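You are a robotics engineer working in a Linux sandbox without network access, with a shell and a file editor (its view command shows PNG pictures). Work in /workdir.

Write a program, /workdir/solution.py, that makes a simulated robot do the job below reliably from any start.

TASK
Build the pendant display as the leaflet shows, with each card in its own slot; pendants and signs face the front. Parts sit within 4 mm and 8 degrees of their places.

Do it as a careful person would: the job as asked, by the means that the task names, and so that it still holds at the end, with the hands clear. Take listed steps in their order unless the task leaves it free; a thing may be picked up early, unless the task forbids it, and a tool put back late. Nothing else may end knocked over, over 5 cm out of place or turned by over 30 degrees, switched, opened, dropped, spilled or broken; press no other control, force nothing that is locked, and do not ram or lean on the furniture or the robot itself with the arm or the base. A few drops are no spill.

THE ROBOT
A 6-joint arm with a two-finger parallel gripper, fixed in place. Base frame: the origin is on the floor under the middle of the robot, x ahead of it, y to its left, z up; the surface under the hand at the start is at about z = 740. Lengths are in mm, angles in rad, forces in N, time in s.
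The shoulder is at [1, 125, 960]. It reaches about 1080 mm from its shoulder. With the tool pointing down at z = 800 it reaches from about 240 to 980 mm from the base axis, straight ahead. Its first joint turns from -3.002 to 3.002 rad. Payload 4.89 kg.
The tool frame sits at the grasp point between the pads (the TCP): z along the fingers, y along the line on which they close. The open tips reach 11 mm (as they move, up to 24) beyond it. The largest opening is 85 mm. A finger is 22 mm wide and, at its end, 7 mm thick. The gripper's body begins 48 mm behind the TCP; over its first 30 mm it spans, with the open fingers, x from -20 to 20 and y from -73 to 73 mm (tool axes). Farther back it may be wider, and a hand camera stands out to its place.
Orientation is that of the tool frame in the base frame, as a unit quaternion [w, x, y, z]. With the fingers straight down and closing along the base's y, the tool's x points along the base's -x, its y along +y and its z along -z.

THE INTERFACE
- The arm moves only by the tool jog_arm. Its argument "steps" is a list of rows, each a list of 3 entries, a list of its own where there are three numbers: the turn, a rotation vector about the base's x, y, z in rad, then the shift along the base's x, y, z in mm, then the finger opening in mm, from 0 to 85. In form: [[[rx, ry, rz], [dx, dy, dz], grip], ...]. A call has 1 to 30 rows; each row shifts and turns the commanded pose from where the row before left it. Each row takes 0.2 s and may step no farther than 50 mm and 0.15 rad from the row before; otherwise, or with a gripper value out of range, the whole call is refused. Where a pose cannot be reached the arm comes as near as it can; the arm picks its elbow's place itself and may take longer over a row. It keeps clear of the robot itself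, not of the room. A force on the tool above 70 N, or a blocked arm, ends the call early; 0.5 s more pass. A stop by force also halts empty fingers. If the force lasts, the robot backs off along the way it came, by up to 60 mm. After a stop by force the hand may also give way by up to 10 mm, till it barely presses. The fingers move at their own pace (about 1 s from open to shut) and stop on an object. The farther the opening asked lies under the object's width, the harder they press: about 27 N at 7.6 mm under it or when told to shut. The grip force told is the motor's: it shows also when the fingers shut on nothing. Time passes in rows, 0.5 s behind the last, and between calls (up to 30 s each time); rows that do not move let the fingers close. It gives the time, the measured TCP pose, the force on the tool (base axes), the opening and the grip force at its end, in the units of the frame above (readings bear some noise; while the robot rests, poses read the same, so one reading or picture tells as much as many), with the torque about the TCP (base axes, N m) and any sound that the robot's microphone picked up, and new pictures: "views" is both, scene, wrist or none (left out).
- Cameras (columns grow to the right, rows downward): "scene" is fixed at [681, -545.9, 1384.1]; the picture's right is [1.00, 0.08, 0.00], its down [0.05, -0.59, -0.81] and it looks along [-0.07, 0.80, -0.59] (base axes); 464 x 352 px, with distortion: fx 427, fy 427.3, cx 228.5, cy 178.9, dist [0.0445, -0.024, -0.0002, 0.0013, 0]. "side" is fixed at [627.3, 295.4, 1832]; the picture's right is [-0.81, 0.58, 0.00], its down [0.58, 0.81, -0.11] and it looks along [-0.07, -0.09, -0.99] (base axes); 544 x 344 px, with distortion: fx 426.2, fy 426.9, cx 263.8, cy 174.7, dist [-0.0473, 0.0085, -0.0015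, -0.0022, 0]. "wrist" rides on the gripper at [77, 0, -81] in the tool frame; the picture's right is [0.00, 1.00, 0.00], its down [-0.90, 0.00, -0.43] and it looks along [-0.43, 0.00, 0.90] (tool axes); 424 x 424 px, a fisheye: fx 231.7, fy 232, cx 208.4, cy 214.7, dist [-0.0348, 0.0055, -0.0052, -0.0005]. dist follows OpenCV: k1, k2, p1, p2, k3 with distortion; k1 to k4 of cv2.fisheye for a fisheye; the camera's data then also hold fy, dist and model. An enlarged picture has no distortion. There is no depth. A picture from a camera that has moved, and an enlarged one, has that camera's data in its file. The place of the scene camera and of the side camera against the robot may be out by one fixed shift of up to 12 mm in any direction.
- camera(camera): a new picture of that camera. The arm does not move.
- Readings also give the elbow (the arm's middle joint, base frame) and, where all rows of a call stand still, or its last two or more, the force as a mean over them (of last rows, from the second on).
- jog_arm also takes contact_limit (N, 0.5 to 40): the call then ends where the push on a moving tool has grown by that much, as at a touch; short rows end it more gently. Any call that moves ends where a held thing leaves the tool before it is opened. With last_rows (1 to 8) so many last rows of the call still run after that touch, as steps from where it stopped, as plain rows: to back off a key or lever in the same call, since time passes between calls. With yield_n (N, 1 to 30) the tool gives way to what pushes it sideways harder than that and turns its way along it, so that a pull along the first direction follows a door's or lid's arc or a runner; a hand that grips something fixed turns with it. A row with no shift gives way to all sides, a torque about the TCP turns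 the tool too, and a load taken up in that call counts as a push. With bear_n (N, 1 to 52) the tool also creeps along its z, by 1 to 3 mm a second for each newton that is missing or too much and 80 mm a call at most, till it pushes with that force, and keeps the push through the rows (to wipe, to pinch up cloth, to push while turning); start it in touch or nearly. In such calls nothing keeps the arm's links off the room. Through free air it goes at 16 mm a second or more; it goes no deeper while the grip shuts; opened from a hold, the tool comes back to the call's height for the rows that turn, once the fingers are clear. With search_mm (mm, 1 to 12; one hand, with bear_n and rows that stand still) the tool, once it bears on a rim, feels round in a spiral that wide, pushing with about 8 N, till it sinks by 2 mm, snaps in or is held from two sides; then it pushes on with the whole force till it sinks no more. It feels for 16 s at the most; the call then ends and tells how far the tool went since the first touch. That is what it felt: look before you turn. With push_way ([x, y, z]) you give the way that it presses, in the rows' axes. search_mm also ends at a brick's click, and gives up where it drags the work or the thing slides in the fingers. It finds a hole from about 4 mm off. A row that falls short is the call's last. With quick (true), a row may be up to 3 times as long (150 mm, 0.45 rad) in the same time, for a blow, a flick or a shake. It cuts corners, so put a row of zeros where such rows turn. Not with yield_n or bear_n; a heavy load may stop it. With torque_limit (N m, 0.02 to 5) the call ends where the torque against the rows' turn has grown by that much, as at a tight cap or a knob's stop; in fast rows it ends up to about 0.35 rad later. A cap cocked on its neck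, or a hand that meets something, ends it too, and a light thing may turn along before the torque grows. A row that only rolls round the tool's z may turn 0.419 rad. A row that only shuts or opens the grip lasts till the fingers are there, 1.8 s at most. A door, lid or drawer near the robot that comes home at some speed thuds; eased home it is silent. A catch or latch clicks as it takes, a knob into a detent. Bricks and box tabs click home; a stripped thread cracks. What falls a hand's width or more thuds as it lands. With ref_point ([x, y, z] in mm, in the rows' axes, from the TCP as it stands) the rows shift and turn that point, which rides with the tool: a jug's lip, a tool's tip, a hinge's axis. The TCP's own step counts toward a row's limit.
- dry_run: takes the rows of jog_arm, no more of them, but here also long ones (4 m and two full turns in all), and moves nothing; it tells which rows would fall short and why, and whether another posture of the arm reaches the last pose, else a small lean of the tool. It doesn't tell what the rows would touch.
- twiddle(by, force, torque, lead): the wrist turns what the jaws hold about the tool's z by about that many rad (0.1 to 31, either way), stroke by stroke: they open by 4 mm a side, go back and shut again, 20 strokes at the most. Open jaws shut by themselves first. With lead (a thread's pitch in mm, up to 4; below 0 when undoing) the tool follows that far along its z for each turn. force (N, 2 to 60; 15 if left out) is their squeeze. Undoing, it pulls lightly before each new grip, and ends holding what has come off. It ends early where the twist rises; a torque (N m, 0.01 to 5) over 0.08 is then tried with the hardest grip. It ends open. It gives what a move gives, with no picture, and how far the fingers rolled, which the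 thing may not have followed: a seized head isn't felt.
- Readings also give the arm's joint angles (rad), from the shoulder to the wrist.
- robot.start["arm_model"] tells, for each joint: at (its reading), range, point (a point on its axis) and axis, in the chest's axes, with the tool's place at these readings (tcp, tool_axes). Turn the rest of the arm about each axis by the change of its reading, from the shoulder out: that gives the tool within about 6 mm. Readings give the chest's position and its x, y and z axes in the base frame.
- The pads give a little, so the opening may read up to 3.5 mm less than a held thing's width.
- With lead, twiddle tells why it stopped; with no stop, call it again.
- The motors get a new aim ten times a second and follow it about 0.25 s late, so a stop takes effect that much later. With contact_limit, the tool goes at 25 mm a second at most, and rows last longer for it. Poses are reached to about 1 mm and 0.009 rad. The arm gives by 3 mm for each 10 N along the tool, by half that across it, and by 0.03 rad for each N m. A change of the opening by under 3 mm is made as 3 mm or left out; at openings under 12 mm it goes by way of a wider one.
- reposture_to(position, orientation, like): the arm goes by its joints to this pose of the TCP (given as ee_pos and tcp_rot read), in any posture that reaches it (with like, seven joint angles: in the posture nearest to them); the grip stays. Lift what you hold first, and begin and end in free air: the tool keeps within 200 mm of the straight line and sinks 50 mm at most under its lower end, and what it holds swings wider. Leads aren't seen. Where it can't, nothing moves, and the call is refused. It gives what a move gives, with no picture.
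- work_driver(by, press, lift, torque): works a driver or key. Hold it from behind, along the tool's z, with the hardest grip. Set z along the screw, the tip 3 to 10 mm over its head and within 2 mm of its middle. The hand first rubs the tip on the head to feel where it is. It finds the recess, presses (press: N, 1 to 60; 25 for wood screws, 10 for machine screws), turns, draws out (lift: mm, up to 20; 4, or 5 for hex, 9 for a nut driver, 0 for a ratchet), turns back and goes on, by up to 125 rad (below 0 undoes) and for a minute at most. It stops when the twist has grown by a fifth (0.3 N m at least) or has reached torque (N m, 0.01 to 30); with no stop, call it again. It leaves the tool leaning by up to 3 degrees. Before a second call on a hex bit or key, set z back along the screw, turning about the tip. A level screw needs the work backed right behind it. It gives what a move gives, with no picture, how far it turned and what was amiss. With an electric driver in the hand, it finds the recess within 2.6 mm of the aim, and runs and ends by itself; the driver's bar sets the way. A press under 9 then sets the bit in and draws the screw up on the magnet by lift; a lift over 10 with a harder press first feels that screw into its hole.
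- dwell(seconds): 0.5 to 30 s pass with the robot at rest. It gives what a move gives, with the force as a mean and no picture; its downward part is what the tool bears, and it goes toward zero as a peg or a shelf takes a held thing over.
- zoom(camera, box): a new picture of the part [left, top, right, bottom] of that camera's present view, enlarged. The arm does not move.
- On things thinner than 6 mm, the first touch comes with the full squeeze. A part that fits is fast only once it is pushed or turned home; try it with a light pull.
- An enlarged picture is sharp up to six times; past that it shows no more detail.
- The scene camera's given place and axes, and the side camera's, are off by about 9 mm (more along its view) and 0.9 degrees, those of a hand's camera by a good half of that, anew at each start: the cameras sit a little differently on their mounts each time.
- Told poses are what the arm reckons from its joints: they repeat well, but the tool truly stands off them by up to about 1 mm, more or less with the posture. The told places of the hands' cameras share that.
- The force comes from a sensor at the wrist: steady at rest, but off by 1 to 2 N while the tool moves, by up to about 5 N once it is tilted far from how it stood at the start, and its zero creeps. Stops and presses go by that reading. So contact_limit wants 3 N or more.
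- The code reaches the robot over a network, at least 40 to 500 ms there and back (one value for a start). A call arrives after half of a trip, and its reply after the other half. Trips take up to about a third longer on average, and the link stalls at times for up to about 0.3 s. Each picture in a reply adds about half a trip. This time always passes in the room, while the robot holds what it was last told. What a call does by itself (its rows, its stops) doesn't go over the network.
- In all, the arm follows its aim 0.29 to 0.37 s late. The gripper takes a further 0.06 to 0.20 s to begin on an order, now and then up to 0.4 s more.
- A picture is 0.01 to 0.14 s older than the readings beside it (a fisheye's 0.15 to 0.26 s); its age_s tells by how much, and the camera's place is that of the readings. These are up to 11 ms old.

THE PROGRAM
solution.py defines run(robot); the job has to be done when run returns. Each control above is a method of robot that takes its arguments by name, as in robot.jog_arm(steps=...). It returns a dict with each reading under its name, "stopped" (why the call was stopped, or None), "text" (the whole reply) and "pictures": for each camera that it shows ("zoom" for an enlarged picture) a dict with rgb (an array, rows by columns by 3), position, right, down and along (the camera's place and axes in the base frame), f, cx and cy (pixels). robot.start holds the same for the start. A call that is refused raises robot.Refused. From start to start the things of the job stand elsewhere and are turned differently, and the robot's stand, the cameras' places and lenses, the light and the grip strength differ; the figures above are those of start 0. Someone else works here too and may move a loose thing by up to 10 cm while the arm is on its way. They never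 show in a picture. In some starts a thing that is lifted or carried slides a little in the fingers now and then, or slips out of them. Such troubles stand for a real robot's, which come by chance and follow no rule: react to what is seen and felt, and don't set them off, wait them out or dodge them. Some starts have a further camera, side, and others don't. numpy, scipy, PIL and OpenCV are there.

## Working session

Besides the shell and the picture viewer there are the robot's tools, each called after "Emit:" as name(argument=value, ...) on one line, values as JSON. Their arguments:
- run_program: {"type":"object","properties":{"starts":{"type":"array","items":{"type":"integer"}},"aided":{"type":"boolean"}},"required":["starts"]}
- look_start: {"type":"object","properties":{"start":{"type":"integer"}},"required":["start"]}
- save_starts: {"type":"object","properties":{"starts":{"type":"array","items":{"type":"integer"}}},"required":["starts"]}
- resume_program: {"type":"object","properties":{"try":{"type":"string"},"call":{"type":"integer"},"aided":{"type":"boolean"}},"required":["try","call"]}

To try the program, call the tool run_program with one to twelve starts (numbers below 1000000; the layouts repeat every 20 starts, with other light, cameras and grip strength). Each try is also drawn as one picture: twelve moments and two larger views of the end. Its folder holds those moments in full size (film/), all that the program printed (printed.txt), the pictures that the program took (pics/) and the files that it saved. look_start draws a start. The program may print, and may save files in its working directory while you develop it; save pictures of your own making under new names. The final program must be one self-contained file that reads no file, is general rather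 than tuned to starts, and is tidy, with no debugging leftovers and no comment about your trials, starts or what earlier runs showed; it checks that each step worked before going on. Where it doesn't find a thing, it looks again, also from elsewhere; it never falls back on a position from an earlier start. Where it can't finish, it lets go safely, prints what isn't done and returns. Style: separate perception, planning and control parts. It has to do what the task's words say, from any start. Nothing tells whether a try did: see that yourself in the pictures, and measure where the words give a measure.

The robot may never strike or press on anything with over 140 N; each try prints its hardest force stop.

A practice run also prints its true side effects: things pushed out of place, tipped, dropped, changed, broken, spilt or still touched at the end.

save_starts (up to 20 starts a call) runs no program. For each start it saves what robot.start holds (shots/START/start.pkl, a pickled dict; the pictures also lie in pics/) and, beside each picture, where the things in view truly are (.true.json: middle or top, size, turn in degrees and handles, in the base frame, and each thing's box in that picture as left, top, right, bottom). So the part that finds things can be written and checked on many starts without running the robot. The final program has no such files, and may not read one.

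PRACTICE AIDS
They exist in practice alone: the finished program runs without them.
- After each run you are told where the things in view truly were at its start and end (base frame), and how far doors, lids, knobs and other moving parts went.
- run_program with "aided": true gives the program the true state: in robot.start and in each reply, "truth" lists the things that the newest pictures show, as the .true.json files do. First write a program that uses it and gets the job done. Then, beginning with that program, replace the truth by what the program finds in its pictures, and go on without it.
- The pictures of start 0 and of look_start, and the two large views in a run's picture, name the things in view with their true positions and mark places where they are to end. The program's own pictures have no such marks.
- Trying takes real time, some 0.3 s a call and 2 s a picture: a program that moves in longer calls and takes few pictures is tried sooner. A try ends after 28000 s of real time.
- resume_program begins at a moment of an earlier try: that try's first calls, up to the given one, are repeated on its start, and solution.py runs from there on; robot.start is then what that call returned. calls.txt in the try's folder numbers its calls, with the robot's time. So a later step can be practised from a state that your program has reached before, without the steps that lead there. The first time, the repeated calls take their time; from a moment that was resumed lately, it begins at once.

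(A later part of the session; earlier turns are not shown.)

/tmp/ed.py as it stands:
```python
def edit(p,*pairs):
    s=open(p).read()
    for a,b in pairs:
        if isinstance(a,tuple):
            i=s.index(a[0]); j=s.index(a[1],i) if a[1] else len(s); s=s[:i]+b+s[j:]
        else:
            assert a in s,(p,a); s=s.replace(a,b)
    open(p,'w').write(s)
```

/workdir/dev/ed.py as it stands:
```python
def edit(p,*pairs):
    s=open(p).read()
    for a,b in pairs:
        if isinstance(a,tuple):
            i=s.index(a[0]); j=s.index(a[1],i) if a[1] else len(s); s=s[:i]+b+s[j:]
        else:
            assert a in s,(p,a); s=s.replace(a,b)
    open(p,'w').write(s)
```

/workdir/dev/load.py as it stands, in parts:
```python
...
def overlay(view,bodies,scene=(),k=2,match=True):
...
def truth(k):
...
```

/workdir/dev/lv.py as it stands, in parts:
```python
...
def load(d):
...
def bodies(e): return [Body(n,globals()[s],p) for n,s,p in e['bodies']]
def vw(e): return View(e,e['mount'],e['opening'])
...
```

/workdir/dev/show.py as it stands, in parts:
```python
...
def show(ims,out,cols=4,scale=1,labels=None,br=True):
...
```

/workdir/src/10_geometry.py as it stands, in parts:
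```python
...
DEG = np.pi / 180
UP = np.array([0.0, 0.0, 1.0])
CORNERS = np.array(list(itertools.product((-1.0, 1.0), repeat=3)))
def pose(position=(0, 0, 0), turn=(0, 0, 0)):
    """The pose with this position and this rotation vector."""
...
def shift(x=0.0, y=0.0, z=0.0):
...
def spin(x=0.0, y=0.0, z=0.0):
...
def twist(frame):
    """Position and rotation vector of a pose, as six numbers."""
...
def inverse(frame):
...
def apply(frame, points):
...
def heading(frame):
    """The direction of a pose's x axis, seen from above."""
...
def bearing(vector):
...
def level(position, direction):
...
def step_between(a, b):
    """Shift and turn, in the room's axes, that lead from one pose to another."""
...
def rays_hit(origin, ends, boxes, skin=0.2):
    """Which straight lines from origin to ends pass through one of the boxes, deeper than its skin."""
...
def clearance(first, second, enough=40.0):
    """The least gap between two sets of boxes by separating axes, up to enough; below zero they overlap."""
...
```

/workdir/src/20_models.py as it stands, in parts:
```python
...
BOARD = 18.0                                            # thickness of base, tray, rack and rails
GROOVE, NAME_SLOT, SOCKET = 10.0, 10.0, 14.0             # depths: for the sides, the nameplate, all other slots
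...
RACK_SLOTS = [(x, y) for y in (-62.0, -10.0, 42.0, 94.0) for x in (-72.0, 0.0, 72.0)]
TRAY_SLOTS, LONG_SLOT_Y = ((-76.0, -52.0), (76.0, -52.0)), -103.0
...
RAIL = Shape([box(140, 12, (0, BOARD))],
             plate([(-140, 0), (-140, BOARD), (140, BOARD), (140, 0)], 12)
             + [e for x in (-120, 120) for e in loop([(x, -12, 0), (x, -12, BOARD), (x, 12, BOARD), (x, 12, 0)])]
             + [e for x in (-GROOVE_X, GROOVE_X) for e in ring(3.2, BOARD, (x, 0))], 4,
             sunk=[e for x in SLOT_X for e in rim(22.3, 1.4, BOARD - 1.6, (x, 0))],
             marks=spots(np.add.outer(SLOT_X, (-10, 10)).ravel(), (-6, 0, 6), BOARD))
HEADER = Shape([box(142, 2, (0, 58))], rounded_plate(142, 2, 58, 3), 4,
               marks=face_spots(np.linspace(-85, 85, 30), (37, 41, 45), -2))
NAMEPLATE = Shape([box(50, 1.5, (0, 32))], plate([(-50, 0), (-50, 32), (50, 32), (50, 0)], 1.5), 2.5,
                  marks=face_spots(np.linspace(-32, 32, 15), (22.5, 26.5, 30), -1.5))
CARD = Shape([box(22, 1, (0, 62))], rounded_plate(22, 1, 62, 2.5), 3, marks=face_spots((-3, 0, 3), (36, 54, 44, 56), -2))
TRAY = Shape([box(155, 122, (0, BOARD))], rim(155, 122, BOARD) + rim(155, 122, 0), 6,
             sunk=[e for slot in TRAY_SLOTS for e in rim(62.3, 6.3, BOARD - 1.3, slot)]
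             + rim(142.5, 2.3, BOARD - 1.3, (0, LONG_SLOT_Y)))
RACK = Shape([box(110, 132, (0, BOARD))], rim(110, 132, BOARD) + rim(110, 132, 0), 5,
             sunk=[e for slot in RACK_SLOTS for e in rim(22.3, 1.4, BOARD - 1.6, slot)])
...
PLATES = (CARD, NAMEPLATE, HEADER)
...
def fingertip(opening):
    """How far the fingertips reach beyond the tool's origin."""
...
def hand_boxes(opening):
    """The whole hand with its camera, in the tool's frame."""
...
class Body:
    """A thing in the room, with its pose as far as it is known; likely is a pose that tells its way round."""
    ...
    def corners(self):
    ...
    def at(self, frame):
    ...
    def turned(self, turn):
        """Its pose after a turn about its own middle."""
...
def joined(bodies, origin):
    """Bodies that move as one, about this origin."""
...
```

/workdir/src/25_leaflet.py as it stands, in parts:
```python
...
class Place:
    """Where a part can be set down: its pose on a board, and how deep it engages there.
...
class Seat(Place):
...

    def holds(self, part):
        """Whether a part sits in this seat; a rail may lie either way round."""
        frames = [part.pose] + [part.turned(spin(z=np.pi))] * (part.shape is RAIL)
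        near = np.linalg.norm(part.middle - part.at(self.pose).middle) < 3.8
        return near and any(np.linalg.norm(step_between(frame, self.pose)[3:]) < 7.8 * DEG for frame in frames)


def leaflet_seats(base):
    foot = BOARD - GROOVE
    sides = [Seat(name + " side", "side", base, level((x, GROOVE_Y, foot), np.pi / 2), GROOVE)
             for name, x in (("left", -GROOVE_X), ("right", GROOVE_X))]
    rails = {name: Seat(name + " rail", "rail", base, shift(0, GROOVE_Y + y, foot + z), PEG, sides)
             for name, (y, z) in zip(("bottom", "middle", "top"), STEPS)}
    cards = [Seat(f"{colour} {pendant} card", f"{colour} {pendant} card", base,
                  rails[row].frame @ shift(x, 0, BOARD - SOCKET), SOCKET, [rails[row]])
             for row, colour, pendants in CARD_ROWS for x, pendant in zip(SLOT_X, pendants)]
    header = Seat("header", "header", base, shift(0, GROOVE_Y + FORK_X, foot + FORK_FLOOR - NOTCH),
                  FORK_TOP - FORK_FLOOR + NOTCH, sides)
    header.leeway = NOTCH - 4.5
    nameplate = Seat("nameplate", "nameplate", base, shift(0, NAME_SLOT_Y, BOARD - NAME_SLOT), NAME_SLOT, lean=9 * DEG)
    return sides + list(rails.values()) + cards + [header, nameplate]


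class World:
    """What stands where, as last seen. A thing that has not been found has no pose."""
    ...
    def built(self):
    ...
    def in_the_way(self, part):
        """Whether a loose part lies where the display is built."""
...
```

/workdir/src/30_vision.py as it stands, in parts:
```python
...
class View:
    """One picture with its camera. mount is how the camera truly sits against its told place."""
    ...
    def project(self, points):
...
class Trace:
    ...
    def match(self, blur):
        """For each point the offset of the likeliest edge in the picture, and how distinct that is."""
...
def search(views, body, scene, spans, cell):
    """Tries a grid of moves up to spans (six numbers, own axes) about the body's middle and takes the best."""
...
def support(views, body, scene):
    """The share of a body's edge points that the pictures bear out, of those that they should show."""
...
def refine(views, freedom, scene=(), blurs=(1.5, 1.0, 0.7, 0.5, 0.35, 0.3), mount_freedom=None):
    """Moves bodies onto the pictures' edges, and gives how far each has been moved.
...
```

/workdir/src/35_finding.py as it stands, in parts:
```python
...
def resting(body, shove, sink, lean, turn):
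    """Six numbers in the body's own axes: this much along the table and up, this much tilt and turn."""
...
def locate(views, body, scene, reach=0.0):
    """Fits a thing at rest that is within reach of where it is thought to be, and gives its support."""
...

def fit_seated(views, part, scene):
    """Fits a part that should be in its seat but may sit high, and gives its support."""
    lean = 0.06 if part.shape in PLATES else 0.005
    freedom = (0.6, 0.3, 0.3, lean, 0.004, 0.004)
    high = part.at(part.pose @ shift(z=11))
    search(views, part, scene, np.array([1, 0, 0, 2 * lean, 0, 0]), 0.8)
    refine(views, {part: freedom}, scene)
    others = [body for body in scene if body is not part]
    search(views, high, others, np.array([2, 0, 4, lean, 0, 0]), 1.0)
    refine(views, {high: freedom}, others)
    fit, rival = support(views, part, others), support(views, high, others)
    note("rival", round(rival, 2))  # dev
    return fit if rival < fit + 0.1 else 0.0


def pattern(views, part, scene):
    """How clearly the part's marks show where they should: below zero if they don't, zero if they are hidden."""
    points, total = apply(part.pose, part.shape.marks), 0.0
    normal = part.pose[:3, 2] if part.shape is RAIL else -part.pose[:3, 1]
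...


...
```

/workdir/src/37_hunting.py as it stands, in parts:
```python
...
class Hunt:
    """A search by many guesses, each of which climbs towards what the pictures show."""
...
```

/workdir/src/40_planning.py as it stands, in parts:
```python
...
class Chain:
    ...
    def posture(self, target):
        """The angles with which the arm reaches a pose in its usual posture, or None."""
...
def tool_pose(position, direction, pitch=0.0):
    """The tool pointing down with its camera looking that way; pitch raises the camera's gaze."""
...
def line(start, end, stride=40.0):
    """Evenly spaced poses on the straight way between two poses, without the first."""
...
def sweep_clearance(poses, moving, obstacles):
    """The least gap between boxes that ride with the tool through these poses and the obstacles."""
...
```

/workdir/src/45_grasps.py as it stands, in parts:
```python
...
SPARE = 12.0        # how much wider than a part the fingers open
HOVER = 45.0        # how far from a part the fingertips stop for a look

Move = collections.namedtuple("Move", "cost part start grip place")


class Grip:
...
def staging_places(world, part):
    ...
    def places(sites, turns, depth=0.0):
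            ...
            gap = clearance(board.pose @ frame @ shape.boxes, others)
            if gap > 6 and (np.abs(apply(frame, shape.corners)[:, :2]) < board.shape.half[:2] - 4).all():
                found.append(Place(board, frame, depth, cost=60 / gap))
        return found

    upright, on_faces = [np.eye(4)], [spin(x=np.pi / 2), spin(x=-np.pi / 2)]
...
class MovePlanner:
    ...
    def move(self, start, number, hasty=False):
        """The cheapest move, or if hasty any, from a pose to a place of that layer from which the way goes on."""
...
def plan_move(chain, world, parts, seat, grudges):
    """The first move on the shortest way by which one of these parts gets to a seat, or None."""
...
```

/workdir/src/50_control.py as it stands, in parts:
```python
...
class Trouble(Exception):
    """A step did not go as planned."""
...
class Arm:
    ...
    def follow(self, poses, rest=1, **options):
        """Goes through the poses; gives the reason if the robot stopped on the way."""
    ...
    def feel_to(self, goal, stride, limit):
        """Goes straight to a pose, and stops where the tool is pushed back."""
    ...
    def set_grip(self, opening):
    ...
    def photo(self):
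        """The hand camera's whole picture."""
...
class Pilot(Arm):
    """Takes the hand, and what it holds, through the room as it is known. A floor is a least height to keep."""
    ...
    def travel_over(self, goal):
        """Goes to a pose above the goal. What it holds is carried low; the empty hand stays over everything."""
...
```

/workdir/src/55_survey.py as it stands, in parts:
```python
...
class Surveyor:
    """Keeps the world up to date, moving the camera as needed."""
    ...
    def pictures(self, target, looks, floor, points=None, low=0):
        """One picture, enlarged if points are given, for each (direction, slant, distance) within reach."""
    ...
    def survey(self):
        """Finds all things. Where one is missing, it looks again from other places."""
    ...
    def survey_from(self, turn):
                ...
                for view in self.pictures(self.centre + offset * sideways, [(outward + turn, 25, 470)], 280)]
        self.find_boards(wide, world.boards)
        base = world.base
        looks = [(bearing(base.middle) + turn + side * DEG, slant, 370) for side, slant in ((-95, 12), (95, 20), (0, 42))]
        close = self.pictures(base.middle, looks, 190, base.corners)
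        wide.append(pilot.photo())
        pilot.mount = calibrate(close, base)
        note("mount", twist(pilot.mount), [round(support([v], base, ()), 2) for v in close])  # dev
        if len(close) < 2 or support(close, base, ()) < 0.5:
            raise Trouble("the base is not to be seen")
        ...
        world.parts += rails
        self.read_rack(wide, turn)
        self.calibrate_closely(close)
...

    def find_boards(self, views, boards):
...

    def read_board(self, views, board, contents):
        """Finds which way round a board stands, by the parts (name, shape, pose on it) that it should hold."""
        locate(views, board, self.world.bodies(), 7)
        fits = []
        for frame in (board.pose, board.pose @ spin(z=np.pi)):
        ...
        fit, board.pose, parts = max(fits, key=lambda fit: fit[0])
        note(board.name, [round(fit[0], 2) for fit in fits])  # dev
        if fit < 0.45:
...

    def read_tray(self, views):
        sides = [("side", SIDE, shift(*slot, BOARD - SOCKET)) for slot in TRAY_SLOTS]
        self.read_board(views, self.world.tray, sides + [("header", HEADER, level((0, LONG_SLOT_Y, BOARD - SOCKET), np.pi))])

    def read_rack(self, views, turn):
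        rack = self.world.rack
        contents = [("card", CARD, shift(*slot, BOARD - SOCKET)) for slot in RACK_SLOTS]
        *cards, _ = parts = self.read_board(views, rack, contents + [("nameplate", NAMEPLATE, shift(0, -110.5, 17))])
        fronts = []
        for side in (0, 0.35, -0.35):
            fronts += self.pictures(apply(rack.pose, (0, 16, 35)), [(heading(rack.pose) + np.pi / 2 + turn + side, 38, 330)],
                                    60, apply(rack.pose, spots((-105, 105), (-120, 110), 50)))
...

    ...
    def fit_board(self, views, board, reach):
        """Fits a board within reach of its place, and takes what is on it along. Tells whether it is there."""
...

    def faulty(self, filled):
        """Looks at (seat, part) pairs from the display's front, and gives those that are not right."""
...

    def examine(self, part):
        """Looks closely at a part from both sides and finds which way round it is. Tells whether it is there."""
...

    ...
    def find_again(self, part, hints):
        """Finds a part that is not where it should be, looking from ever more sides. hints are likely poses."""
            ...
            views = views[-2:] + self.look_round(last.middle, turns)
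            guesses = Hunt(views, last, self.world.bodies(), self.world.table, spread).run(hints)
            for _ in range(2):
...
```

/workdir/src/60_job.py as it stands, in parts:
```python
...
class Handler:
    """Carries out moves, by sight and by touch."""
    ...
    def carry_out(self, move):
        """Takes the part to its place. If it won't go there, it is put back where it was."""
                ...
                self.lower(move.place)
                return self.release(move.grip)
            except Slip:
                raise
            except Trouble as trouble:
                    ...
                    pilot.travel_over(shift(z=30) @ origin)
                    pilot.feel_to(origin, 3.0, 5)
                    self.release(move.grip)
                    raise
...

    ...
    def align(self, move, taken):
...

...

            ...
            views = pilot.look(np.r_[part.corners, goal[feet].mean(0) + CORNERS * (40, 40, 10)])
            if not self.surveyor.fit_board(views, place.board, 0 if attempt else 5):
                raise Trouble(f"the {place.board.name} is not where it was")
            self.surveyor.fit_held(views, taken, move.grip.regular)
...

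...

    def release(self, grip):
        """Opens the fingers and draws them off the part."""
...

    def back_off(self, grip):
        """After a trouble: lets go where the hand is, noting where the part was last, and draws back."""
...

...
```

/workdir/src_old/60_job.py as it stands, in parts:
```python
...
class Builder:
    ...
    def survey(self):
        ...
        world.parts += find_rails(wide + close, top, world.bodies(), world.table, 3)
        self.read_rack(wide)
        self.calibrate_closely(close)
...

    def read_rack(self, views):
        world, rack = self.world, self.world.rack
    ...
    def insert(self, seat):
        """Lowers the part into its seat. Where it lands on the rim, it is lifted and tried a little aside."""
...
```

View /workdir/tmp/a.png

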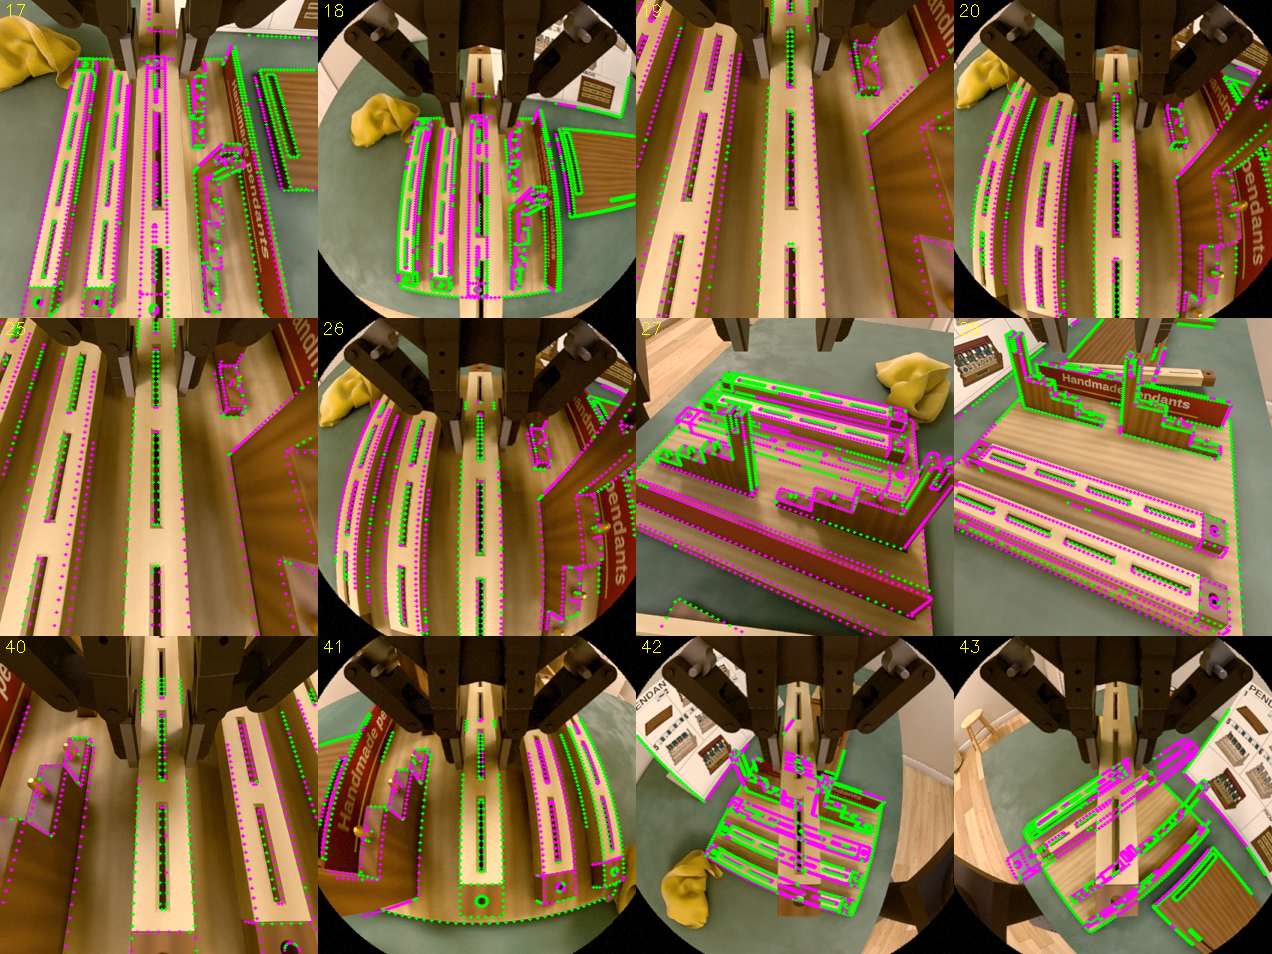

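```bash
cd /workdir && python3 dev/lv.py runs/013_start10 "[0,1,2,7,15,16,17,18]" 4 0.75 o
```

```text
(no output)
```

View /workdir/tmp/a.png

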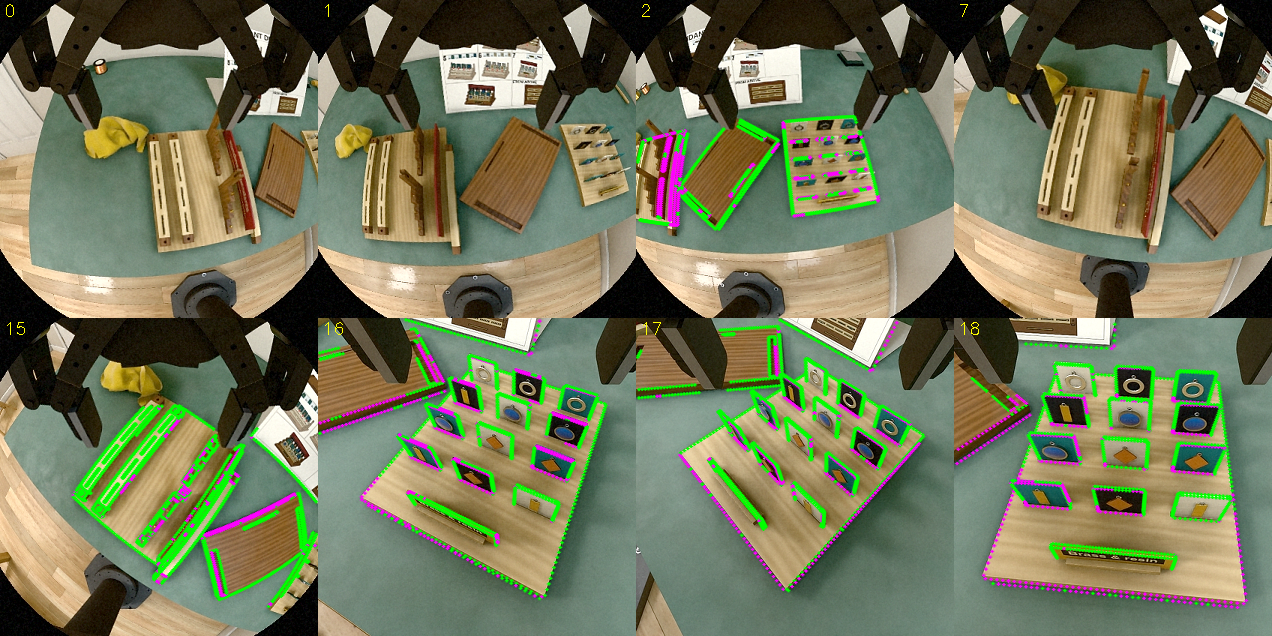

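```bash
cd /workdir && cat > tmp/e1.py <<'E'
import sys; sys.path.insert(0,'dev')
from ed import edit
edit('src/55_survey.py',
 (("        locate(views, board, self.world.bodies(), 7)\n","        note(board.name, [round"),
'''        scene, fits = self.world.bodies([board]), []
        for frame in (board.pose, board.pose @ spin(z=np.pi)):
            group = joined([board.at(frame)] + [Body(name, shape, frame @ place) for name, shape, place in contents], frame)
            search(views, group, scene, resting(group, 30, 0, 0, 0.06), 3.5)
            guess = board.at(locate(views, group, scene, 4) and group.pose)
            parts = [Body(name, shape, guess.pose @ place) for name, shape, place in contents]
            reach = 0 if board.shape is RACK else 4
            fits.append((np.mean([locate(views, part, [guess] + parts, reach) for part in parts]), guess.pose, parts))
        fit, board.pose, parts = max(fits, key=lambda fit: fit[0])
'''),
 ("guess = board.at(locate(views, group, scene, 4) and group.pose)","locate(views, group, scene, 4)\n            guess = board.at(group.pose)"),
 ("self.read_rack(wide, turn)","self.read_rack(wide)"),
 ("def read_rack(self, views, turn):","def read_rack(self, views):"),
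 ("np.pi / 2 + turn + side, 38","np.pi / 2 + side, 38"),
 ("for side in (0, 0.35, -0.35):","for side in (0, 0.25, -0.25):"),
)
edit('src/60_job.py',
 ("""                    self.release(move.grip)
                    raise
""","""                    raise
"""),
 ("""            if not self.surveyor.fit_board(views, place.board, 0 if attempt else 5):
""","""            if not self.surveyor.fit_board(views, place.board, 0 if attempt else 5) and not attempt:
"""),
)
edit('src/45_grasps.py',
 ("""            if gap > 6 and (np.abs(apply(frame, shape.corners)[:, :2]) < board.shape.half[:2] - 4).all():
                found.append(Place(board, frame, depth, cost=60 / gap))
""","""            if gap > 6 and (np.abs(apply(frame, shape.corners)[:, :2]) < board.shape.half[:2] - 4).all():
                inset = (board.shape.half[:2] - np.abs((x, y))).min()
                found.append(Place(board, frame, depth, cost=60 / gap + (0 if depth else (70 / inset) ** 2)))
"""))
E
python3 tmp/e1.py; cat > tmp/t40.py <<'E'
exec(open('/workdir/dev/lv.py').read().split("if __name__")[0])
def note(*a): print('  ',*a)
for d in sys.argv[1:]:
    L=load(d); k=d.split('start')[1]; T=truth(k)
    mount=L[7]['mount']; wide=[View(L[i],mount,L[i]['opening']) for i in (0,1,2,6,7)]
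    w=World(); 
    for n,s,p in L[7]['bodies']:
        {'base':w.base,'tray':w.tray,'rack':w.rack,'leaflet':w.leaflet}[n].pose=p
    w.table=w.base.pose[2,3]
    S=Surveyor.__new__(Surveyor); S.world=w
    t=time.time(); p0=w.tray.pose
    S.read_tray(wide); print(d,twist(inverse(p0)@w.tray.pose),round(time.time()-t,1))
    p0=w.rack.pose
    contents = [("card", CARD, shift(*slot, BOARD - SOCKET)) for slot in RACK_SLOTS]
    S.read_board(wide, w.rack, contents + [("nameplate", NAMEPLATE, shift(0, -110.5, 17))]); print(twist(inverse(p0)@w.rack.pose),round(time.time()-t,1))
E
python3 tmp/t40.py runs/013_start10 runs/013_start13 runs/011_start*
```

```text
   tray [np.float32(0.72), np.float32(0.47)]
runs/013_start10 [ 0.906 20.966  0.496  0.003  0.003 -0.025] 6.6
   rack [np.float32(0.8), np.float32(0.85)]
[-1.805  2.257 -1.109 -0.001  0.011  3.119] 13.9
   tray [np.float32(0.7), np.float32(0.47)]
runs/013_start13 [-0.328 -1.8    0.666 -0.001 -0.001 -0.015] 6.3
   rack [np.float32(0.71), np.float32(0.76)]
[-2.476 -3.026 -1.198 -0.004 -0.015 -3.104] 12.9
   tray [np.float32(0.67), np.float32(0.46)]
runs/011_start11 [ 0.009  2.078  0.342 -0.001  0.001  0.014] 5.8
   rack [np.float32(0.78), np.float32(0.81)]
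[-0.925  1.399 -0.676 -0.002 -0.008 -3.123] 12.6
   tray [np.float32(0.65), np.float32(0.46)]
runs/011_start12 [-0.378  3.012 -0.202  0.     0.001  0.02 ] 6.5
   rack [np.float32(0.76), np.float32(0.81)]
[ 0.566 -2.37  -1.647 -0.002 -0.012 -3.127] 14.1
   tray [np.float32(0.68), np.float32(0.46)]
runs/011_start4 [ 0.03   2.103  0.3    0.004 -0.     0.014] 6.5
   rack [np.float32(0.77), np.float32(0.81)]
[-1.11  -0.558 -1.153 -0.001 -0.009 -3.124] 13.8
   tray [np.float32(0.69), np.float32(0.44)]
runs/011_start7 [ 1.409  3.911  0.372 -0.    -0.     0.016] 6.7
   rack [np.float32(0.8), np.float32(0.86)]
[ 0.232  0.753 -1.348 -0.003  0.013  3.134] 14.0
```

```bash
cd /workdir && cat > tmp/e1.py <<'E'
import sys; sys.path.insert(0,'dev')
from ed import edit
edit('src/55_survey.py',
 (("            locate(views, group, scene, 4)\n","        fit, board.pose"),
'''            guess = board.at(group.pose)
            parts = [Body(name, shape, guess.pose @ place) for name, shape, place in contents]
            own = locate(views, guess, scene + parts, 5)
            parts = [Body(name, shape, guess.pose @ place) for name, shape, place in contents]
            held = np.mean([locate(views, part, [guess] + parts, 4 * (board.shape is TRAY)) for part in parts])
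            fits.append(((own + held) / 2, guess.pose, parts))
'''))
E
python3 tmp/e1.py;python3 tmp/t40.py runs/013_start10 runs/013_start13 runs/011_start* runs/010*
```

```text
   tray [np.float32(0.77), np.float32(0.61)]
runs/013_start10 [ 0.96  21.609  0.153 -0.002  0.006 -0.025] 5.6
   rack [np.float32(0.73), np.float32(0.87)]
[-1.616  1.241 -0.744  0.002 -0.002  3.118] 11.2
   tray [np.float32(0.76), np.float32(0.57)]
runs/013_start13 [-0.115 -1.38  -0.391 -0.001 -0.004 -0.016] 5.2
   rack [np.float32(0.64), np.float32(0.77)]
[-2.062 -3.282 -1.169 -0.004 -0.002 -3.108] 10.6
   tray [np.float32(0.75), np.float32(0.57)]
runs/011_start11 [ 0.188  1.619  0.25  -0.002 -0.001  0.013] 5.3
   rack [np.float32(0.75), np.float32(0.82)]
[-0.621  0.848 -0.256 -0.005 -0.002 -3.123] 11.0
   tray [np.float32(0.73), np.float32(0.56)]
runs/011_start12 [-0.329  2.516  0.224  0.001 -0.001  0.018] 5.4
   rack [np.float32(0.7), np.float32(0.84)]
[ 1.118 -3.128 -0.807 -0.005 -0.    -3.128] 10.9
   tray [np.float32(0.73), np.float32(0.54)]
runs/011_start4 [0.091 1.651 0.616 0.001 0.002 0.014] 5.1
   rack [np.float32(0.72), np.float32(0.81)]
[-0.954 -2.008 -1.025 -0.005  0.001 -3.124] 10.5
   tray [np.float32(0.75), np.float32(0.59)]
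runs/011_start7 [ 1.782  4.549 -0.249  0.002  0.002  0.018] 5.4
   rack [np.float32(0.76), np.float32(0.87)]
[ 0.381 -0.293 -0.785  0.003  0.002  3.133] 11.1
   tray [np.float32(0.74), np.float32(0.62)]
runs/010_start3 [-0.547  1.909  0.038  0.003  0.002  0.013] 5.1
   rack [np.float32(0.68), np.float32(0.84)]
[-0.819 -3.851 -1.027 -0.008 -0.001 -3.109] 10.5
   tray [np.float32(0.73), np.float32(0.55)]
runs/010_start4 [0.251 1.854 0.508 0.002 0.002 0.014] 5.2
   rack [np.float32(0.72), np.float32(0.81)]
[ 1.269  0.185 -1.118 -0.005  0.001 -3.125] 10.4
   tray [np.float32(0.73), np.float32(0.52)]
runs/010_start5 [-0.07   4.173 -0.503  0.001 -0.006  0.023] 5.3
   rack [np.float32(0.74), np.float32(0.82)]
[-0.21  -2.412 -1.468 -0.005 -0.002 -3.118] 11.1
   tray [np.float32(0.76), np.float32(0.63)]
runs/010_start6 [ 1.006  0.644 -0.31   0.001  0.002  0.017] 5.1
   rack [np.float32(0.74), np.float32(0.85)]
[-0.32  -2.371 -0.911  0.003  0.001  3.115] 11.4
   tray [np.float32(0.74), np.float32(0.58)]
runs/010_start7 [ 1.955  4.513 -0.152  0.002  0.002  0.018] 5.4
   rack [np.float32(0.75), np.float32(0.87)]
[ 0.391  0.018 -0.845  0.002  0.001  3.132] 11.0
   tray [np.float32(0.73), np.float32(0.6)]
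runs/010_start9 [-0.754  2.943 -0.091  0.005  0.     0.012] 5.1
   rack [np.float32(0.76), np.float32(0.84)]
[ 0.368 -0.645 -1.168 -0.007  0.    -3.126] 10.8
```

```bash
cd /workdir && cat > tmp/e1.py <<'E'
import sys; sys.path.insert(0,'dev')
from ed import edit
edit('src/55_survey.py',
 (("    def read_board(","        fit, board.pose"),
'''    def read_board(self, views, board, contents, reach, play):
        """Finds which way round a board stands, by the parts (name, shape, pose on it) that it should hold.

        The board may be off by reach, and each part on it by play.
        """
        def parts_at(frame):
            return [Body(name, shape, frame @ place) for name, shape, place in contents]

        scene, fits = self.world.bodies([board]), []
        for frame in (board.pose, board.pose @ spin(z=np.pi)):
            group = joined([board.at(frame)] + parts_at(frame), frame)
            search(views, group, scene, resting(group, reach, 0, 0, 0.06), 3.5)
            guess = board.at(group.pose)
            locate(views, guess, scene + parts_at(guess.pose), 5)
            parts = parts_at(guess.pose)
            fits.append((np.mean([locate(views, part, [guess] + parts, play) for part in parts]), guess.pose, parts))
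'''),
('''        self.read_board(views, self.world.tray, sides + [("header", HEADER, level((0, LONG_SLOT_Y, BOARD - SOCKET), np.pi))])
''','''        header = "header", HEADER, level((0, LONG_SLOT_Y, BOARD - SOCKET), np.pi)
        self.read_board(views, self.world.tray, sides + [header], 30, 4)
'''),
('''        *cards, _ = parts = self.read_board(views, rack, contents + [("nameplate", NAMEPLATE, shift(0, -110.5, 17))])
''','''        contents.append(("nameplate", NAMEPLATE, shift(0, -110.5, 17)))
        *cards, _ = parts = self.read_board(views, rack, contents, 7, 0)
'''))
E
python3 tmp/e1.py; sed -i 's/shift(0, -110.5, 17))\])/shift(0, -110.5, 17))],7,0)/' tmp/t40.py; python3 tmp/t40.py runs/013_start10 runs/013_start13 runs/011_start11
```

```text
   tray [np.float32(0.72), np.float32(0.46)]
runs/013_start10 [ 0.96  21.609  0.153 -0.002  0.006 -0.025] 5.5
   rack [np.float32(0.35), np.float32(0.85)]
[-1.616  1.241 -0.744  0.002 -0.002  3.118] 7.8
   tray [np.float32(0.7), np.float32(0.47)]
runs/013_start13 [-0.115 -1.38  -0.391 -0.001 -0.004 -0.016] 4.6
   rack [np.float32(0.37), np.float32(0.75)]
[-2.062 -3.282 -1.169 -0.004 -0.002 -3.108] 6.7
   tray [np.float32(0.67), np.float32(0.45)]
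runs/011_start11 [ 0.188  1.619  0.25  -0.002 -0.001  0.013] 4.3
   rack [np.float32(0.34), np.float32(0.82)]
[-0.621  0.848 -0.256 -0.005 -0.002 -3.123] 6.5
```

```bash
cd /workdir && grep -h -B2 "SEATED.*\(card\|name\|header\)" runs/013_start1[03]/notes.txt | grep -v "^--" | cut -d' ' -f2- | paste - - - | sed 's/  */ /g' | cut -c1-175
```

```text
base 0.84 [ 0.304 -0.326 0.146 -0. 0. -0.001]	rival 0.82	SEATED black ring card 0.86 [-0.982 -1.995 0.056 -0.022 -0.002 -0.001]
base 0.85 [-0.112 -0.097 -0.234 -0. 0. 0.002]	rival 0.68	SEATED black diamond card 0.0 [ 0.224 0.265 -0.183 0.021 0.004 0. ]
base 0.91 [-0.334 -0.328 -0.463 0. -0. 0.003]	rival 0.77	SEATED black round card 0.87 [ 0.016 -2.048 0.081 -0.015 -0.001 0. ]
base 0.91 [-0.102 -0.641 -0.446 0. -0. 0.001]	rival 0.52	SEATED black bar card 0.9 [0.193 1.729 0.19 0.108 0.003 0.002]
base 0.83 [-0.4 0.412 0.449 -0. 0. 0.002]	rival 0.69	SEATED teal bar card 0.88 [ 0.031 -3.535 0.369 -0.159 -0.003 0. ]
base 0.88 [-0.222 0.107 0.304 -0. 0. 0.002]	rival 0.74	SEATED teal ring card 0.87 [ 0.678 -2.079 0.103 -0.022 -0.001 0.001]
base 0.89 [-0.226 0.336 -0.001 0. -0. 0. ]	rival 0.65	SEATED teal diamond card 0.92 [0.242 0.984 0.161 0.093 0.001 0.001]
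base 0.91 [-0.125 -0.042 0.046 0. -0. 0.001]	rival 0.67	SEATED teal round card 0.92 [0.011 1.714 0.199 0.108 0.003 0.002]
base 0.84 [-0.904 1.267 -0.078 0. -0. 0.003]	rival 0.76	SEATED white round card 0.85 [ 0.707 -3.625 0.242 -0.069 0. -0.001]
base 0.83 [-0.34 0.161 -0.112 0. 0. -0.001]	rival 0.72	SEATED white bar card 0.85 [ 0.892 -3.583 0.146 -0.108 -0. -0.001]
base 0.84 [-0.346 0.293 -0.26 0. 0. -0.001]	rival 0.69	SEATED white ring card 0.86 [-0.414 -3.56 0.221 -0.15 -0.001 -0.001]
base 0.85 [-0.403 0.399 -0.026 0. -0. 0.001]	rival 0.65	SEATED white diamond card 0.86 [-0.146 1.815 0.224 0.11 0.002 0. ]
base 0.84 [-0.843 -0.573 -0.606 0. -0. 0.001]	rival 0.39	SEATED header 0.93 [ 0.993 0.431 0.371 -0.004 0.002 -0.001]
base 0.81 [ 0.595 -0.059 -0.488 0. -0. -0. ]	rival 0.62	SEATED nameplate 0.92 [-0.014 -0.09 0.121 -0.007 0.001 0.001]
base 0.84 [ 0.208 -0.56 -0.031 0. -0. -0.001]	rival 0.66	SEATED black ring card 0.69 [ 1.32 -3.477 0.133 -0.114 -0.004 -0.001]
base 0.84 [ 0.281 -0.246 -0.152 0. -0. -0.001]	rival 0.64	SEATED black diamond card 0.74 [ 1.893 -2.765 0.109 -0.054 -0.002 0.001]
base 0.84 [-0.14 -0.061 -0.473 0. 0. -0.002]	rival 0.67	SEATED black round card 0.77 [ 0.338 -2.811 0.182 -0.052 -0.003 0.001]
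base 0.84 [-0.076 0.086 0.427 -0. -0. -0.002]	rival 0.67	SEATED black bar card 0.72 [-0.317 -2.088 0.197 -0.042 -0.003 0.001]
base 0.87 [-0.299 -0.222 -0.076 0. 0. 0.001]	rival 0.65	SEATED teal bar card 0.72 [ 0.082 0.999 0.318 0.068 -0.001 0.003]
base 0.88 [-0.018 0.015 -0.117 -0. 0. 0. ]	rival 0.65	SEATED teal ring card 0.73 [ 0.037 0.989 0.274 0.065 -0.001 0.003]
base 0.84 [-0.276 0.191 0.121 0. 0. -0.001]	rival 0.76	SEATED teal diamond card 0.83 [ 0.197 -3.505 0.314 -0.092 -0.004 0.001]
base 0.87 [-0.326 0.435 0.643 0. -0. -0.004]	rival 0.64	SEATED teal round card 0.73 [ 0.093 0.999 0.296 0.065 -0.001 0.003]
base 0.85 [ 0.048 0.018 0.028 0. 0. -0.001]	rival 0.66	SEATED white round card 0.85 [0.503 1.753 0.216 0.109 0.002 0.002]
base 0.83 [-0.413 -0.304 0.248 0. 0. 0.001]	rival 0.57	SEATED white bar card 0.72 [ 0.328 -3.576 0.265 -0.171 -0.004 0.001]
base 0.85 [-0.374 -0.289 0.463 0. 0. -0. ]	rival 0.66	SEATED white ring card 0.86 [ 0.101 -1.983 0.019 -0.013 -0.001 -0.001]
base 0.82 [ 0.173 -0.614 0.224 0. 0. -0.002]	rival 0.69	SEATED white diamond card 0.85 [ 0.238 -1.998 0.014 -0.01 -0.001 -0. ]
base 0.8 [-0.084 -0.826 0.18 0. -0. -0.002]	rival 0.46	SEATED header 0.71 [-0.062 0.903 0.277 0.01 -0.002 -0.001]
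base 0.86 [-0.733 0.269 -0.068 0. -0. -0.001]	rival 0.7	SEATED nameplate 0.84 [ 0.58 0.047 0.263 -0.002 0.001 0. ]
```

```bash
cd /workdir && cat > tmp/t41.py <<'E'
exec(open('/workdir/dev/lv.py').read().split("if __name__")[0])
import re
def note(*a): pass
ims=[]
for d,names in (('runs/013_start10',['black diamond','teal bar','white ring','white diamond']),('runs/013_start13',['black ring','teal bar','white bar','white ring'])):
    L=load(d)
    for l in open(d+'/notes.txt'):
        m=re.match(r'\[(\d+)\|(\d+)\] SEATED (.*) card (\S+) \[(.*)\]',l)
        if m and m[3] in names:
            i=int(m[2]); v=vw(L[i]); B=bodies(L[i+1]); c=[b for b in B if b.name==m[3]+' card'][0]
            c0=[b for b in bodies(L[i]) if b.name==c.name][0]
            t=np.array(m[5].split(),float); 
            base=B[0].pose@inverse(bodies(L[i])[0].pose)
            c.pose=base@c0.pose@pose(t[:3],t[3:])
            im=overlay(v,[c],B,k=2); p=(v.project(c.middle)*2).astype(int)
            im=np.pad(im,((200,200),(200,200),(0,0)))[p[1]:p[1]+400,p[0]+40:p[0]+360]
            ims.append(np.ascontiguousarray(im[::-1,::-1]))
show(ims,'/workdir/tmp/a.png',4,1,list(range(8)),br=False)
E
python3 tmp/t41.py
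```

```text
(no output)
```

View /workdir/tmp/a.png

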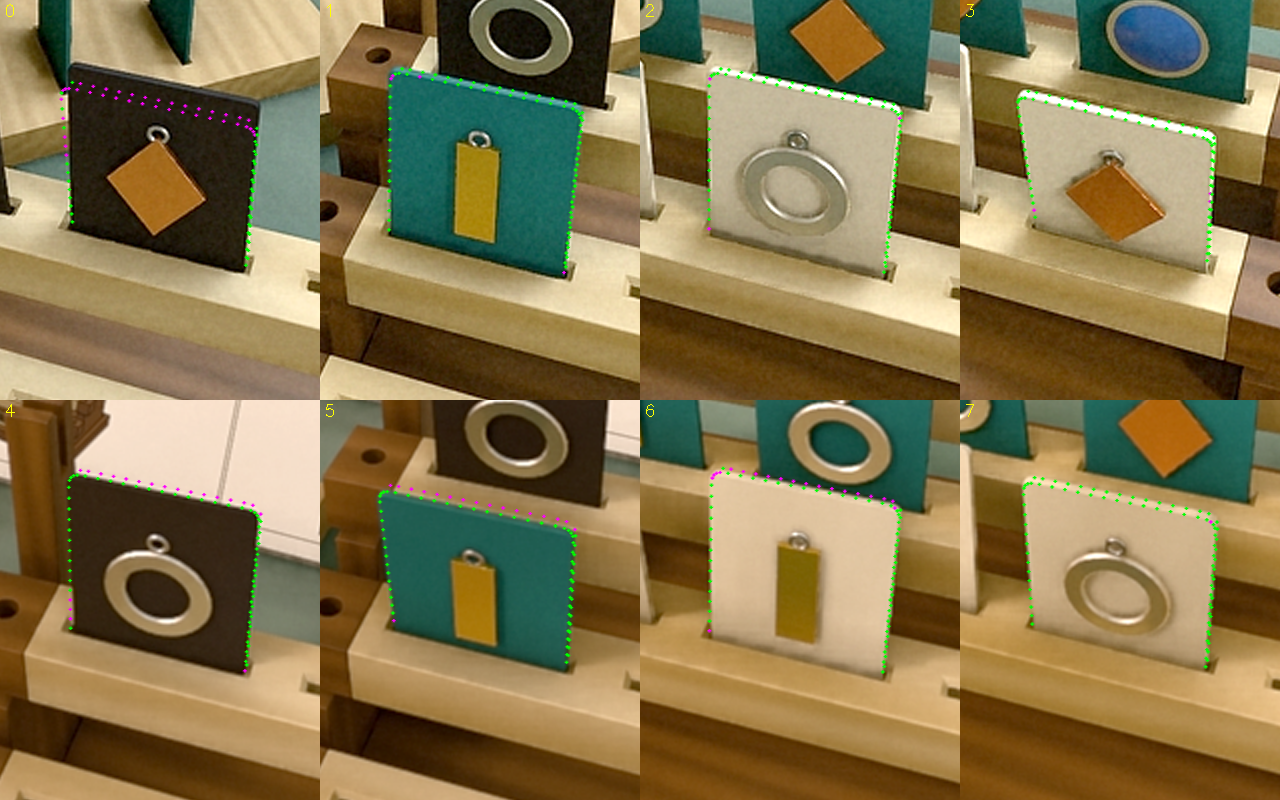

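```bash
cd /workdir && cat > tmp/e1.py <<'E'
import sys; sys.path.insert(0,'dev')
from ed import edit
edit('src/35_finding.py',
 (("def fit_seated(","def pattern("),
'''def fit_seated(views, part, scene):
    """Fits a part that should be in its seat, and gives its support; none if it rather seems to sit high."""
    lean, foot = 0.06 if part.shape in PLATES else 0.005, shift(z=SOCKET / 2)
    others, fits = [body for body in scene if body is not part], []
    for height, spread in ((0, 0), (11, 4)):
        frame = part.pose @ shift(z=height)
        group = joined([part.at(frame)], frame @ foot)
        search(views, group, others, np.array([2, 0, spread, 2 * lean, 0, 0]), 0.8)
        refine(views, {group: (0.6, 0.3, 0.3, lean, 0.004, 0.004)}, others)
        fits.append((support(views, group, others), group.pose @ inverse(foot)))
    (fit, part.pose), (rival, _) = fits
    note("rival", round(rival, 2))  # dev
    return fit if rival < fit + 0.1 else 0.0


'''))
edit('src/25_leaflet.py',
 (("    def holds(self, part):","def leaflet_seats"),
'''    def takes(self, part):
        """Notes whether a part, as it has been seen, sits in this seat, and tells so. A rail may lie either way round."""
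        goal = part.at(self.pose)
        if part.shape is RAIL and part.pose[:3, 0] @ goal.pose[:3, 0] < 0:
            part.pose = part.turned(spin(z=np.pi))
        near = np.linalg.norm(part.middle - goal.middle) < 3.8
        straight = np.linalg.norm(step_between(part.pose, goal.pose)[3:]) < 7.8 * DEG
        self.part = part if part.name == self.kind and near and straight else None
        if self.part and part.shape in PLATES:
            part.pose = goal.pose
        return self.part is part


'''))
edit('src/55_survey.py',
 (("    def faulty(self, filled):","    def examine("),
'''    def inspect(self, seats):
        """Looks at filled seats from the display's front, and empties those whose part is not right."""
        world = self.world
        points = np.concatenate([seat.part.at(seat.pose).corners for seat in seats])
        middle = (points.min(0) + points.max(0)) / 2
        look = heading(world.base.pose) + np.pi / 2 + 0.3, 42, 200 + 0.4 * np.linalg.norm(np.ptp(points, axis=0))
        views = self.pictures(middle, [look], 60, np.r_[points, middle + CORNERS * (55, 55, 10)], low=14)
        self.fit_board(views, world.base, 3)
        for seat, part in [(seat, seat.part) for seat in seats]:
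            part.pose = part.likely = seat.pose
            fit = fit_seated(views, part, world.bodies())
            note("SEATED", seat.name, round(fit, 2), twist(inverse(seat.pose) @ part.pose))  # dev
            if fit < 0.45 or not seat.takes(part):
                seat.part, part.pose = None, seat.pose
                self.seek(part, [seat.pose])
                seat.takes(part)

    def seek(self, part, hints=()):
        """Makes sure of where a part is: where it is thought to be, or else wherever it can be found."""
        if not self.examine(part):
            self.find_again(part, hints)

'''),
("""            guesses = Hunt(""","""            if not views:
                continue
            guesses = Hunt("""),
("""        wide.append(pilot.photo())
""","""        wide.append(pilot.photo())
        if len(close) < 2:
            raise Trouble("the base is out of reach")
"""),
("if len(close) < 2 or support(close, base, ()) < 0.5:","if support(close, base, ()) < 0.5:"),
("""        self.find_boards(wide, world.boards)
""","""        if not wide:
            raise Trouble("the table is out of reach")
        self.find_boards(wide, world.boards)
"""))
edit('src/45_grasps.py',
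 ('''Move = collections.namedtuple("Move", "cost part start grip place")
''','''Move = collections.namedtuple("Move", "cost part start grip place")
Drag = collections.namedtuple("Drag", "cost part tool way")
'''))
open('src/45_grasps.py','a').write('''

def plan_drag(chain, world, part, grudges):
    """How shut fingertips, pressed on a part that can't be gripped, best draw it into the open; or None."""
    obstacles, hand, half = world.obstacles([part]), hand_boxes(0), part.shape.half
    top = np.abs(part.pose[2, :3]).argmax()
    normal = part.pose[:3, top] * np.sign(part.pose[2, top])
    along = max({0, 1, 2} - {top}, key=lambda axis: half[axis])
    points = [part.middle + normal * half[top] + part.pose[:3, along] * half[along] * share for share in (0, -0.4, 0.4, -0.8, 0.8)]
    points = [point for point in points if rays_hit(point, point - 2 * normal[None], part.boxes)[0]]
    snug = min(clearance(shift(z=3) @ part.boxes, obstacles), 0) - 1
    drags = []
    for eighth, length in itertools.product(range(8), (30, 55, 80)):
        way = spin(z=bearing(part.pose[:3, along]) + eighth * np.pi / 4)[:3, 0] * length
        if sweep_clearance([shift(*way * share + 3 * UP) for share in (0.25, 0.5, 0.75, 1)], part.boxes, obstacles) < snug:
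            continue
        space = sweep_clearance([shift(*way + height * UP) for height in (25, 50, 75)], part.boxes, obstacles[1:])
        for (rank, point), quarter, pitch in itertools.product(enumerate(points), range(4), np.arange(-30, 31, 15) * DEG):
            tips = point + 11 * abs(np.sin(pitch)) * UP
            tool = tool_pose(tips, bearing(way) + quarter * np.pi / 2, pitch) @ shift(z=-fingertip(0))
            cost = length / 20 - space / 2 + rank + abs(pitch) / (10 * DEG) + grudges["drag", eighth]
            drags.append((Drag(cost, part, tool, way), eighth))
    for drag, eighth in sorted(drags, key=lambda pair: pair[0].cost):
        end = shift(*drag.way) @ drag.tool
        poses = line(shift(z=150) @ drag.tool, drag.tool, 15) + line(drag.tool, end, 10) + line(end, shift(z=150) @ end, 15)
        if sweep_clearance(poses, hand, obstacles) > 0.5 and all(chain.posture(p) is not None for p in (poses[0], end)):
            grudges["drag", eighth] += 5
            return drag
    return None
''')
edit('src/60_job.py',
 ("""                    pilot.feel_to(origin, 3.0, 5)
""",""),
 (("    def back_off(self, grip):",None),
'''    def back_off(self):
        """After a trouble: sets a held part down on what is under it, lets go and draws the hand back."""
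        pilot, part = self.pilot, self.pilot.held
        if part:
            pilot.held_width, width = 0.0, pilot.held_width
            if pilot.holds(width):
                height = part.at(pilot.tool @ inverse(pilot.grasp)).corners[:, 2].min() - pilot.world.table
                pilot.feel_to(shift(z=-height - 3) @ pilot.aim, 3.0, 5)
            part.pose = part.likely = pilot.tool @ inverse(pilot.grasp)
        self.release(max(pilot.opening, pilot.grip - SPARE), HOVER + 15)

    def drag(self, drag):
        """Presses the shut fingertips on a part and draws it along."""
        pilot, part = self.pilot, drag.part
        pilot.grip = 0.0
        pilot.travel_over(shift(z=HOVER) @ drag.tool)
        if pilot.feel_to(shift(z=8) @ drag.tool, 4.0, 6) or not pilot.feel_to(shift(z=-8) @ drag.tool, 0.8, 3):
            raise Trouble(f"the {part.name} is not under the fingertips")
        pilot.follow([shift(z=-1.2) @ pilot.tool])
        note("drag", pilot.force, twist(inverse(drag.tool) @ pilot.tool))  # dev
        start = pilot.tool
        pilot.feel_to(shift(*drag.way) @ pilot.aim, 3.0, 15)
        note("dragged", pilot.force, twist(inverse(drag.tool) @ pilot.tool))  # dev
        part.pose = shift(*(pilot.tool - start)[:3, 3]) @ part.pose
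        pilot.follow(line(pilot.aim, shift(z=HOVER) @ pilot.aim, 8))


# ======================================================================
# The job
# ======================================================================

class Builder:
    """Fills the seats in the leaflet's order."""

    MOVES = 16      # for one seat, at most

    def __init__(self, robot):
        self.world = World()
        self.pilot = Pilot(robot, self.world)
        self.surveyor = Surveyor(self.pilot, self.world, robot.start["pictures"]["scene"])
        self.handler = Handler(self.pilot, self.surveyor)

    @property
    def empty_seats(self):
        return [seat for seat in self.world.seats if not seat.part]

    def build(self):
        """Builds the display, looks it over, and puts right what has been disturbed on the way."""
        self.surveyor.survey()
        for _ in range(3):
            while self.empty_seats:
                self.fill(self.empty_seats[0])
            plates = [seat for seat in self.world.seats if seat.part.shape in PLATES]
            for _, row in itertools.groupby(plates, lambda seat: seat.carriers):
                self.surveyor.inspect(list(row))
            if not self.empty_seats:
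                return

    def next_step(self, seat, grudges):
        """A move or drag that helps to fill the seat. What lies where the display is built goes first."""
        world, chain = self.world, self.pilot.chain
        intruders = [part for part in world.loose if world.in_the_way(part)]
        fitting = [part for part in intruders or world.loose if part.name == seat.kind]
        part = (fitting or intruders)[0]
        step = (plan_move(chain, world, fitting, seat, grudges) or plan_move(chain, world, intruders, None, grudges)
                or plan_drag(chain, world, part, grudges))
        if not step:
            raise Trouble(f"there is no room to grip the {part.name}")
        return step

    def fill(self, seat):
        grudges, troubles = collections.Counter(), 0
        for _ in range(self.MOVES):
            step = self.next_step(seat, grudges)
            part, hints = step.part, [step.part.pose]
            if isinstance(step, Move): note("MOVE", seat.name, part.name, round(step.cost, 1), type(step.place).__name__, twist(step.place.frame), step.place.drop, twist(step.grip.tool))  # dev
            else: note("DRAG", part.name, step.cost, twist(step.tool), step.way)  # dev
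            try:
                if isinstance(step, Drag):
                    self.handler.drag(step)
                else:
                    hints.append(step.place.pose)
                    grudges.update({step.grip: 3, step.place.frame.tobytes(): 3 * (step.place is not seat)})
                    self.handler.carry_out(step)
                    seat.part = part if step.place is seat else None
            except Trouble as trouble:
                print(f"{seat.name}: {trouble}.")
                note("TROUBLE", trouble)  # dev
                self.handler.back_off()
                troubles += 1
            if seat.part:
                self.surveyor.inspect([seat])
            else:
                self.surveyor.seek(part, hints)
                seat.takes(part)
            if seat.part:
                return
            if troubles == 3:
                troubles = 0
                for rail in [part for part in self.world.loose if part.shape is RAIL]:
                    self.surveyor.seek(rail)
        raise Trouble(f"the {seat.name} does not get into its seat")

    def finish(self):
        """Leaves the hand empty and above everything."""
        pilot = self.pilot
        if pilot.held:
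            self.handler.back_off()
        rise = max(self.world.table + 260 - pilot.aim[2, 3], 0)
        pilot.follow(line(pilot.aim, shift(z=rise) @ pilot.aim, 20))


def run(robot):
    builder = Builder(robot)
    for stage in (builder.build, builder.finish):
        try:
            stage()
        except (Trouble, robot.Refused) as trouble:
            print(f"Stopped: {trouble}.")
    missing = [seat.name for seat in builder.empty_seats]
    print("Not in place: " + ", ".join(missing) + "." if missing else "The display is built.")
'''),
 ("return self.release(move.grip)","return self.release(move.grip.width, move.grip.standoff)"),
 (("    def release(self, grip):","    def back_off("),
'''    def release(self, width, standoff):
        """Opens the fingers and draws them off the part."""
        pilot = self.pilot
        pilot.held, pilot.held_width = None, 0.0
        pilot.set_grip(min(width + SPARE, 85.0))
        pilot.follow(line(pilot.aim, pilot.aim @ shift(z=-standoff), 8))

'''))
E
python3 tmp/e1.py && dev/build.sh dev/hooks.py
```

```text
2215 solution.py
```

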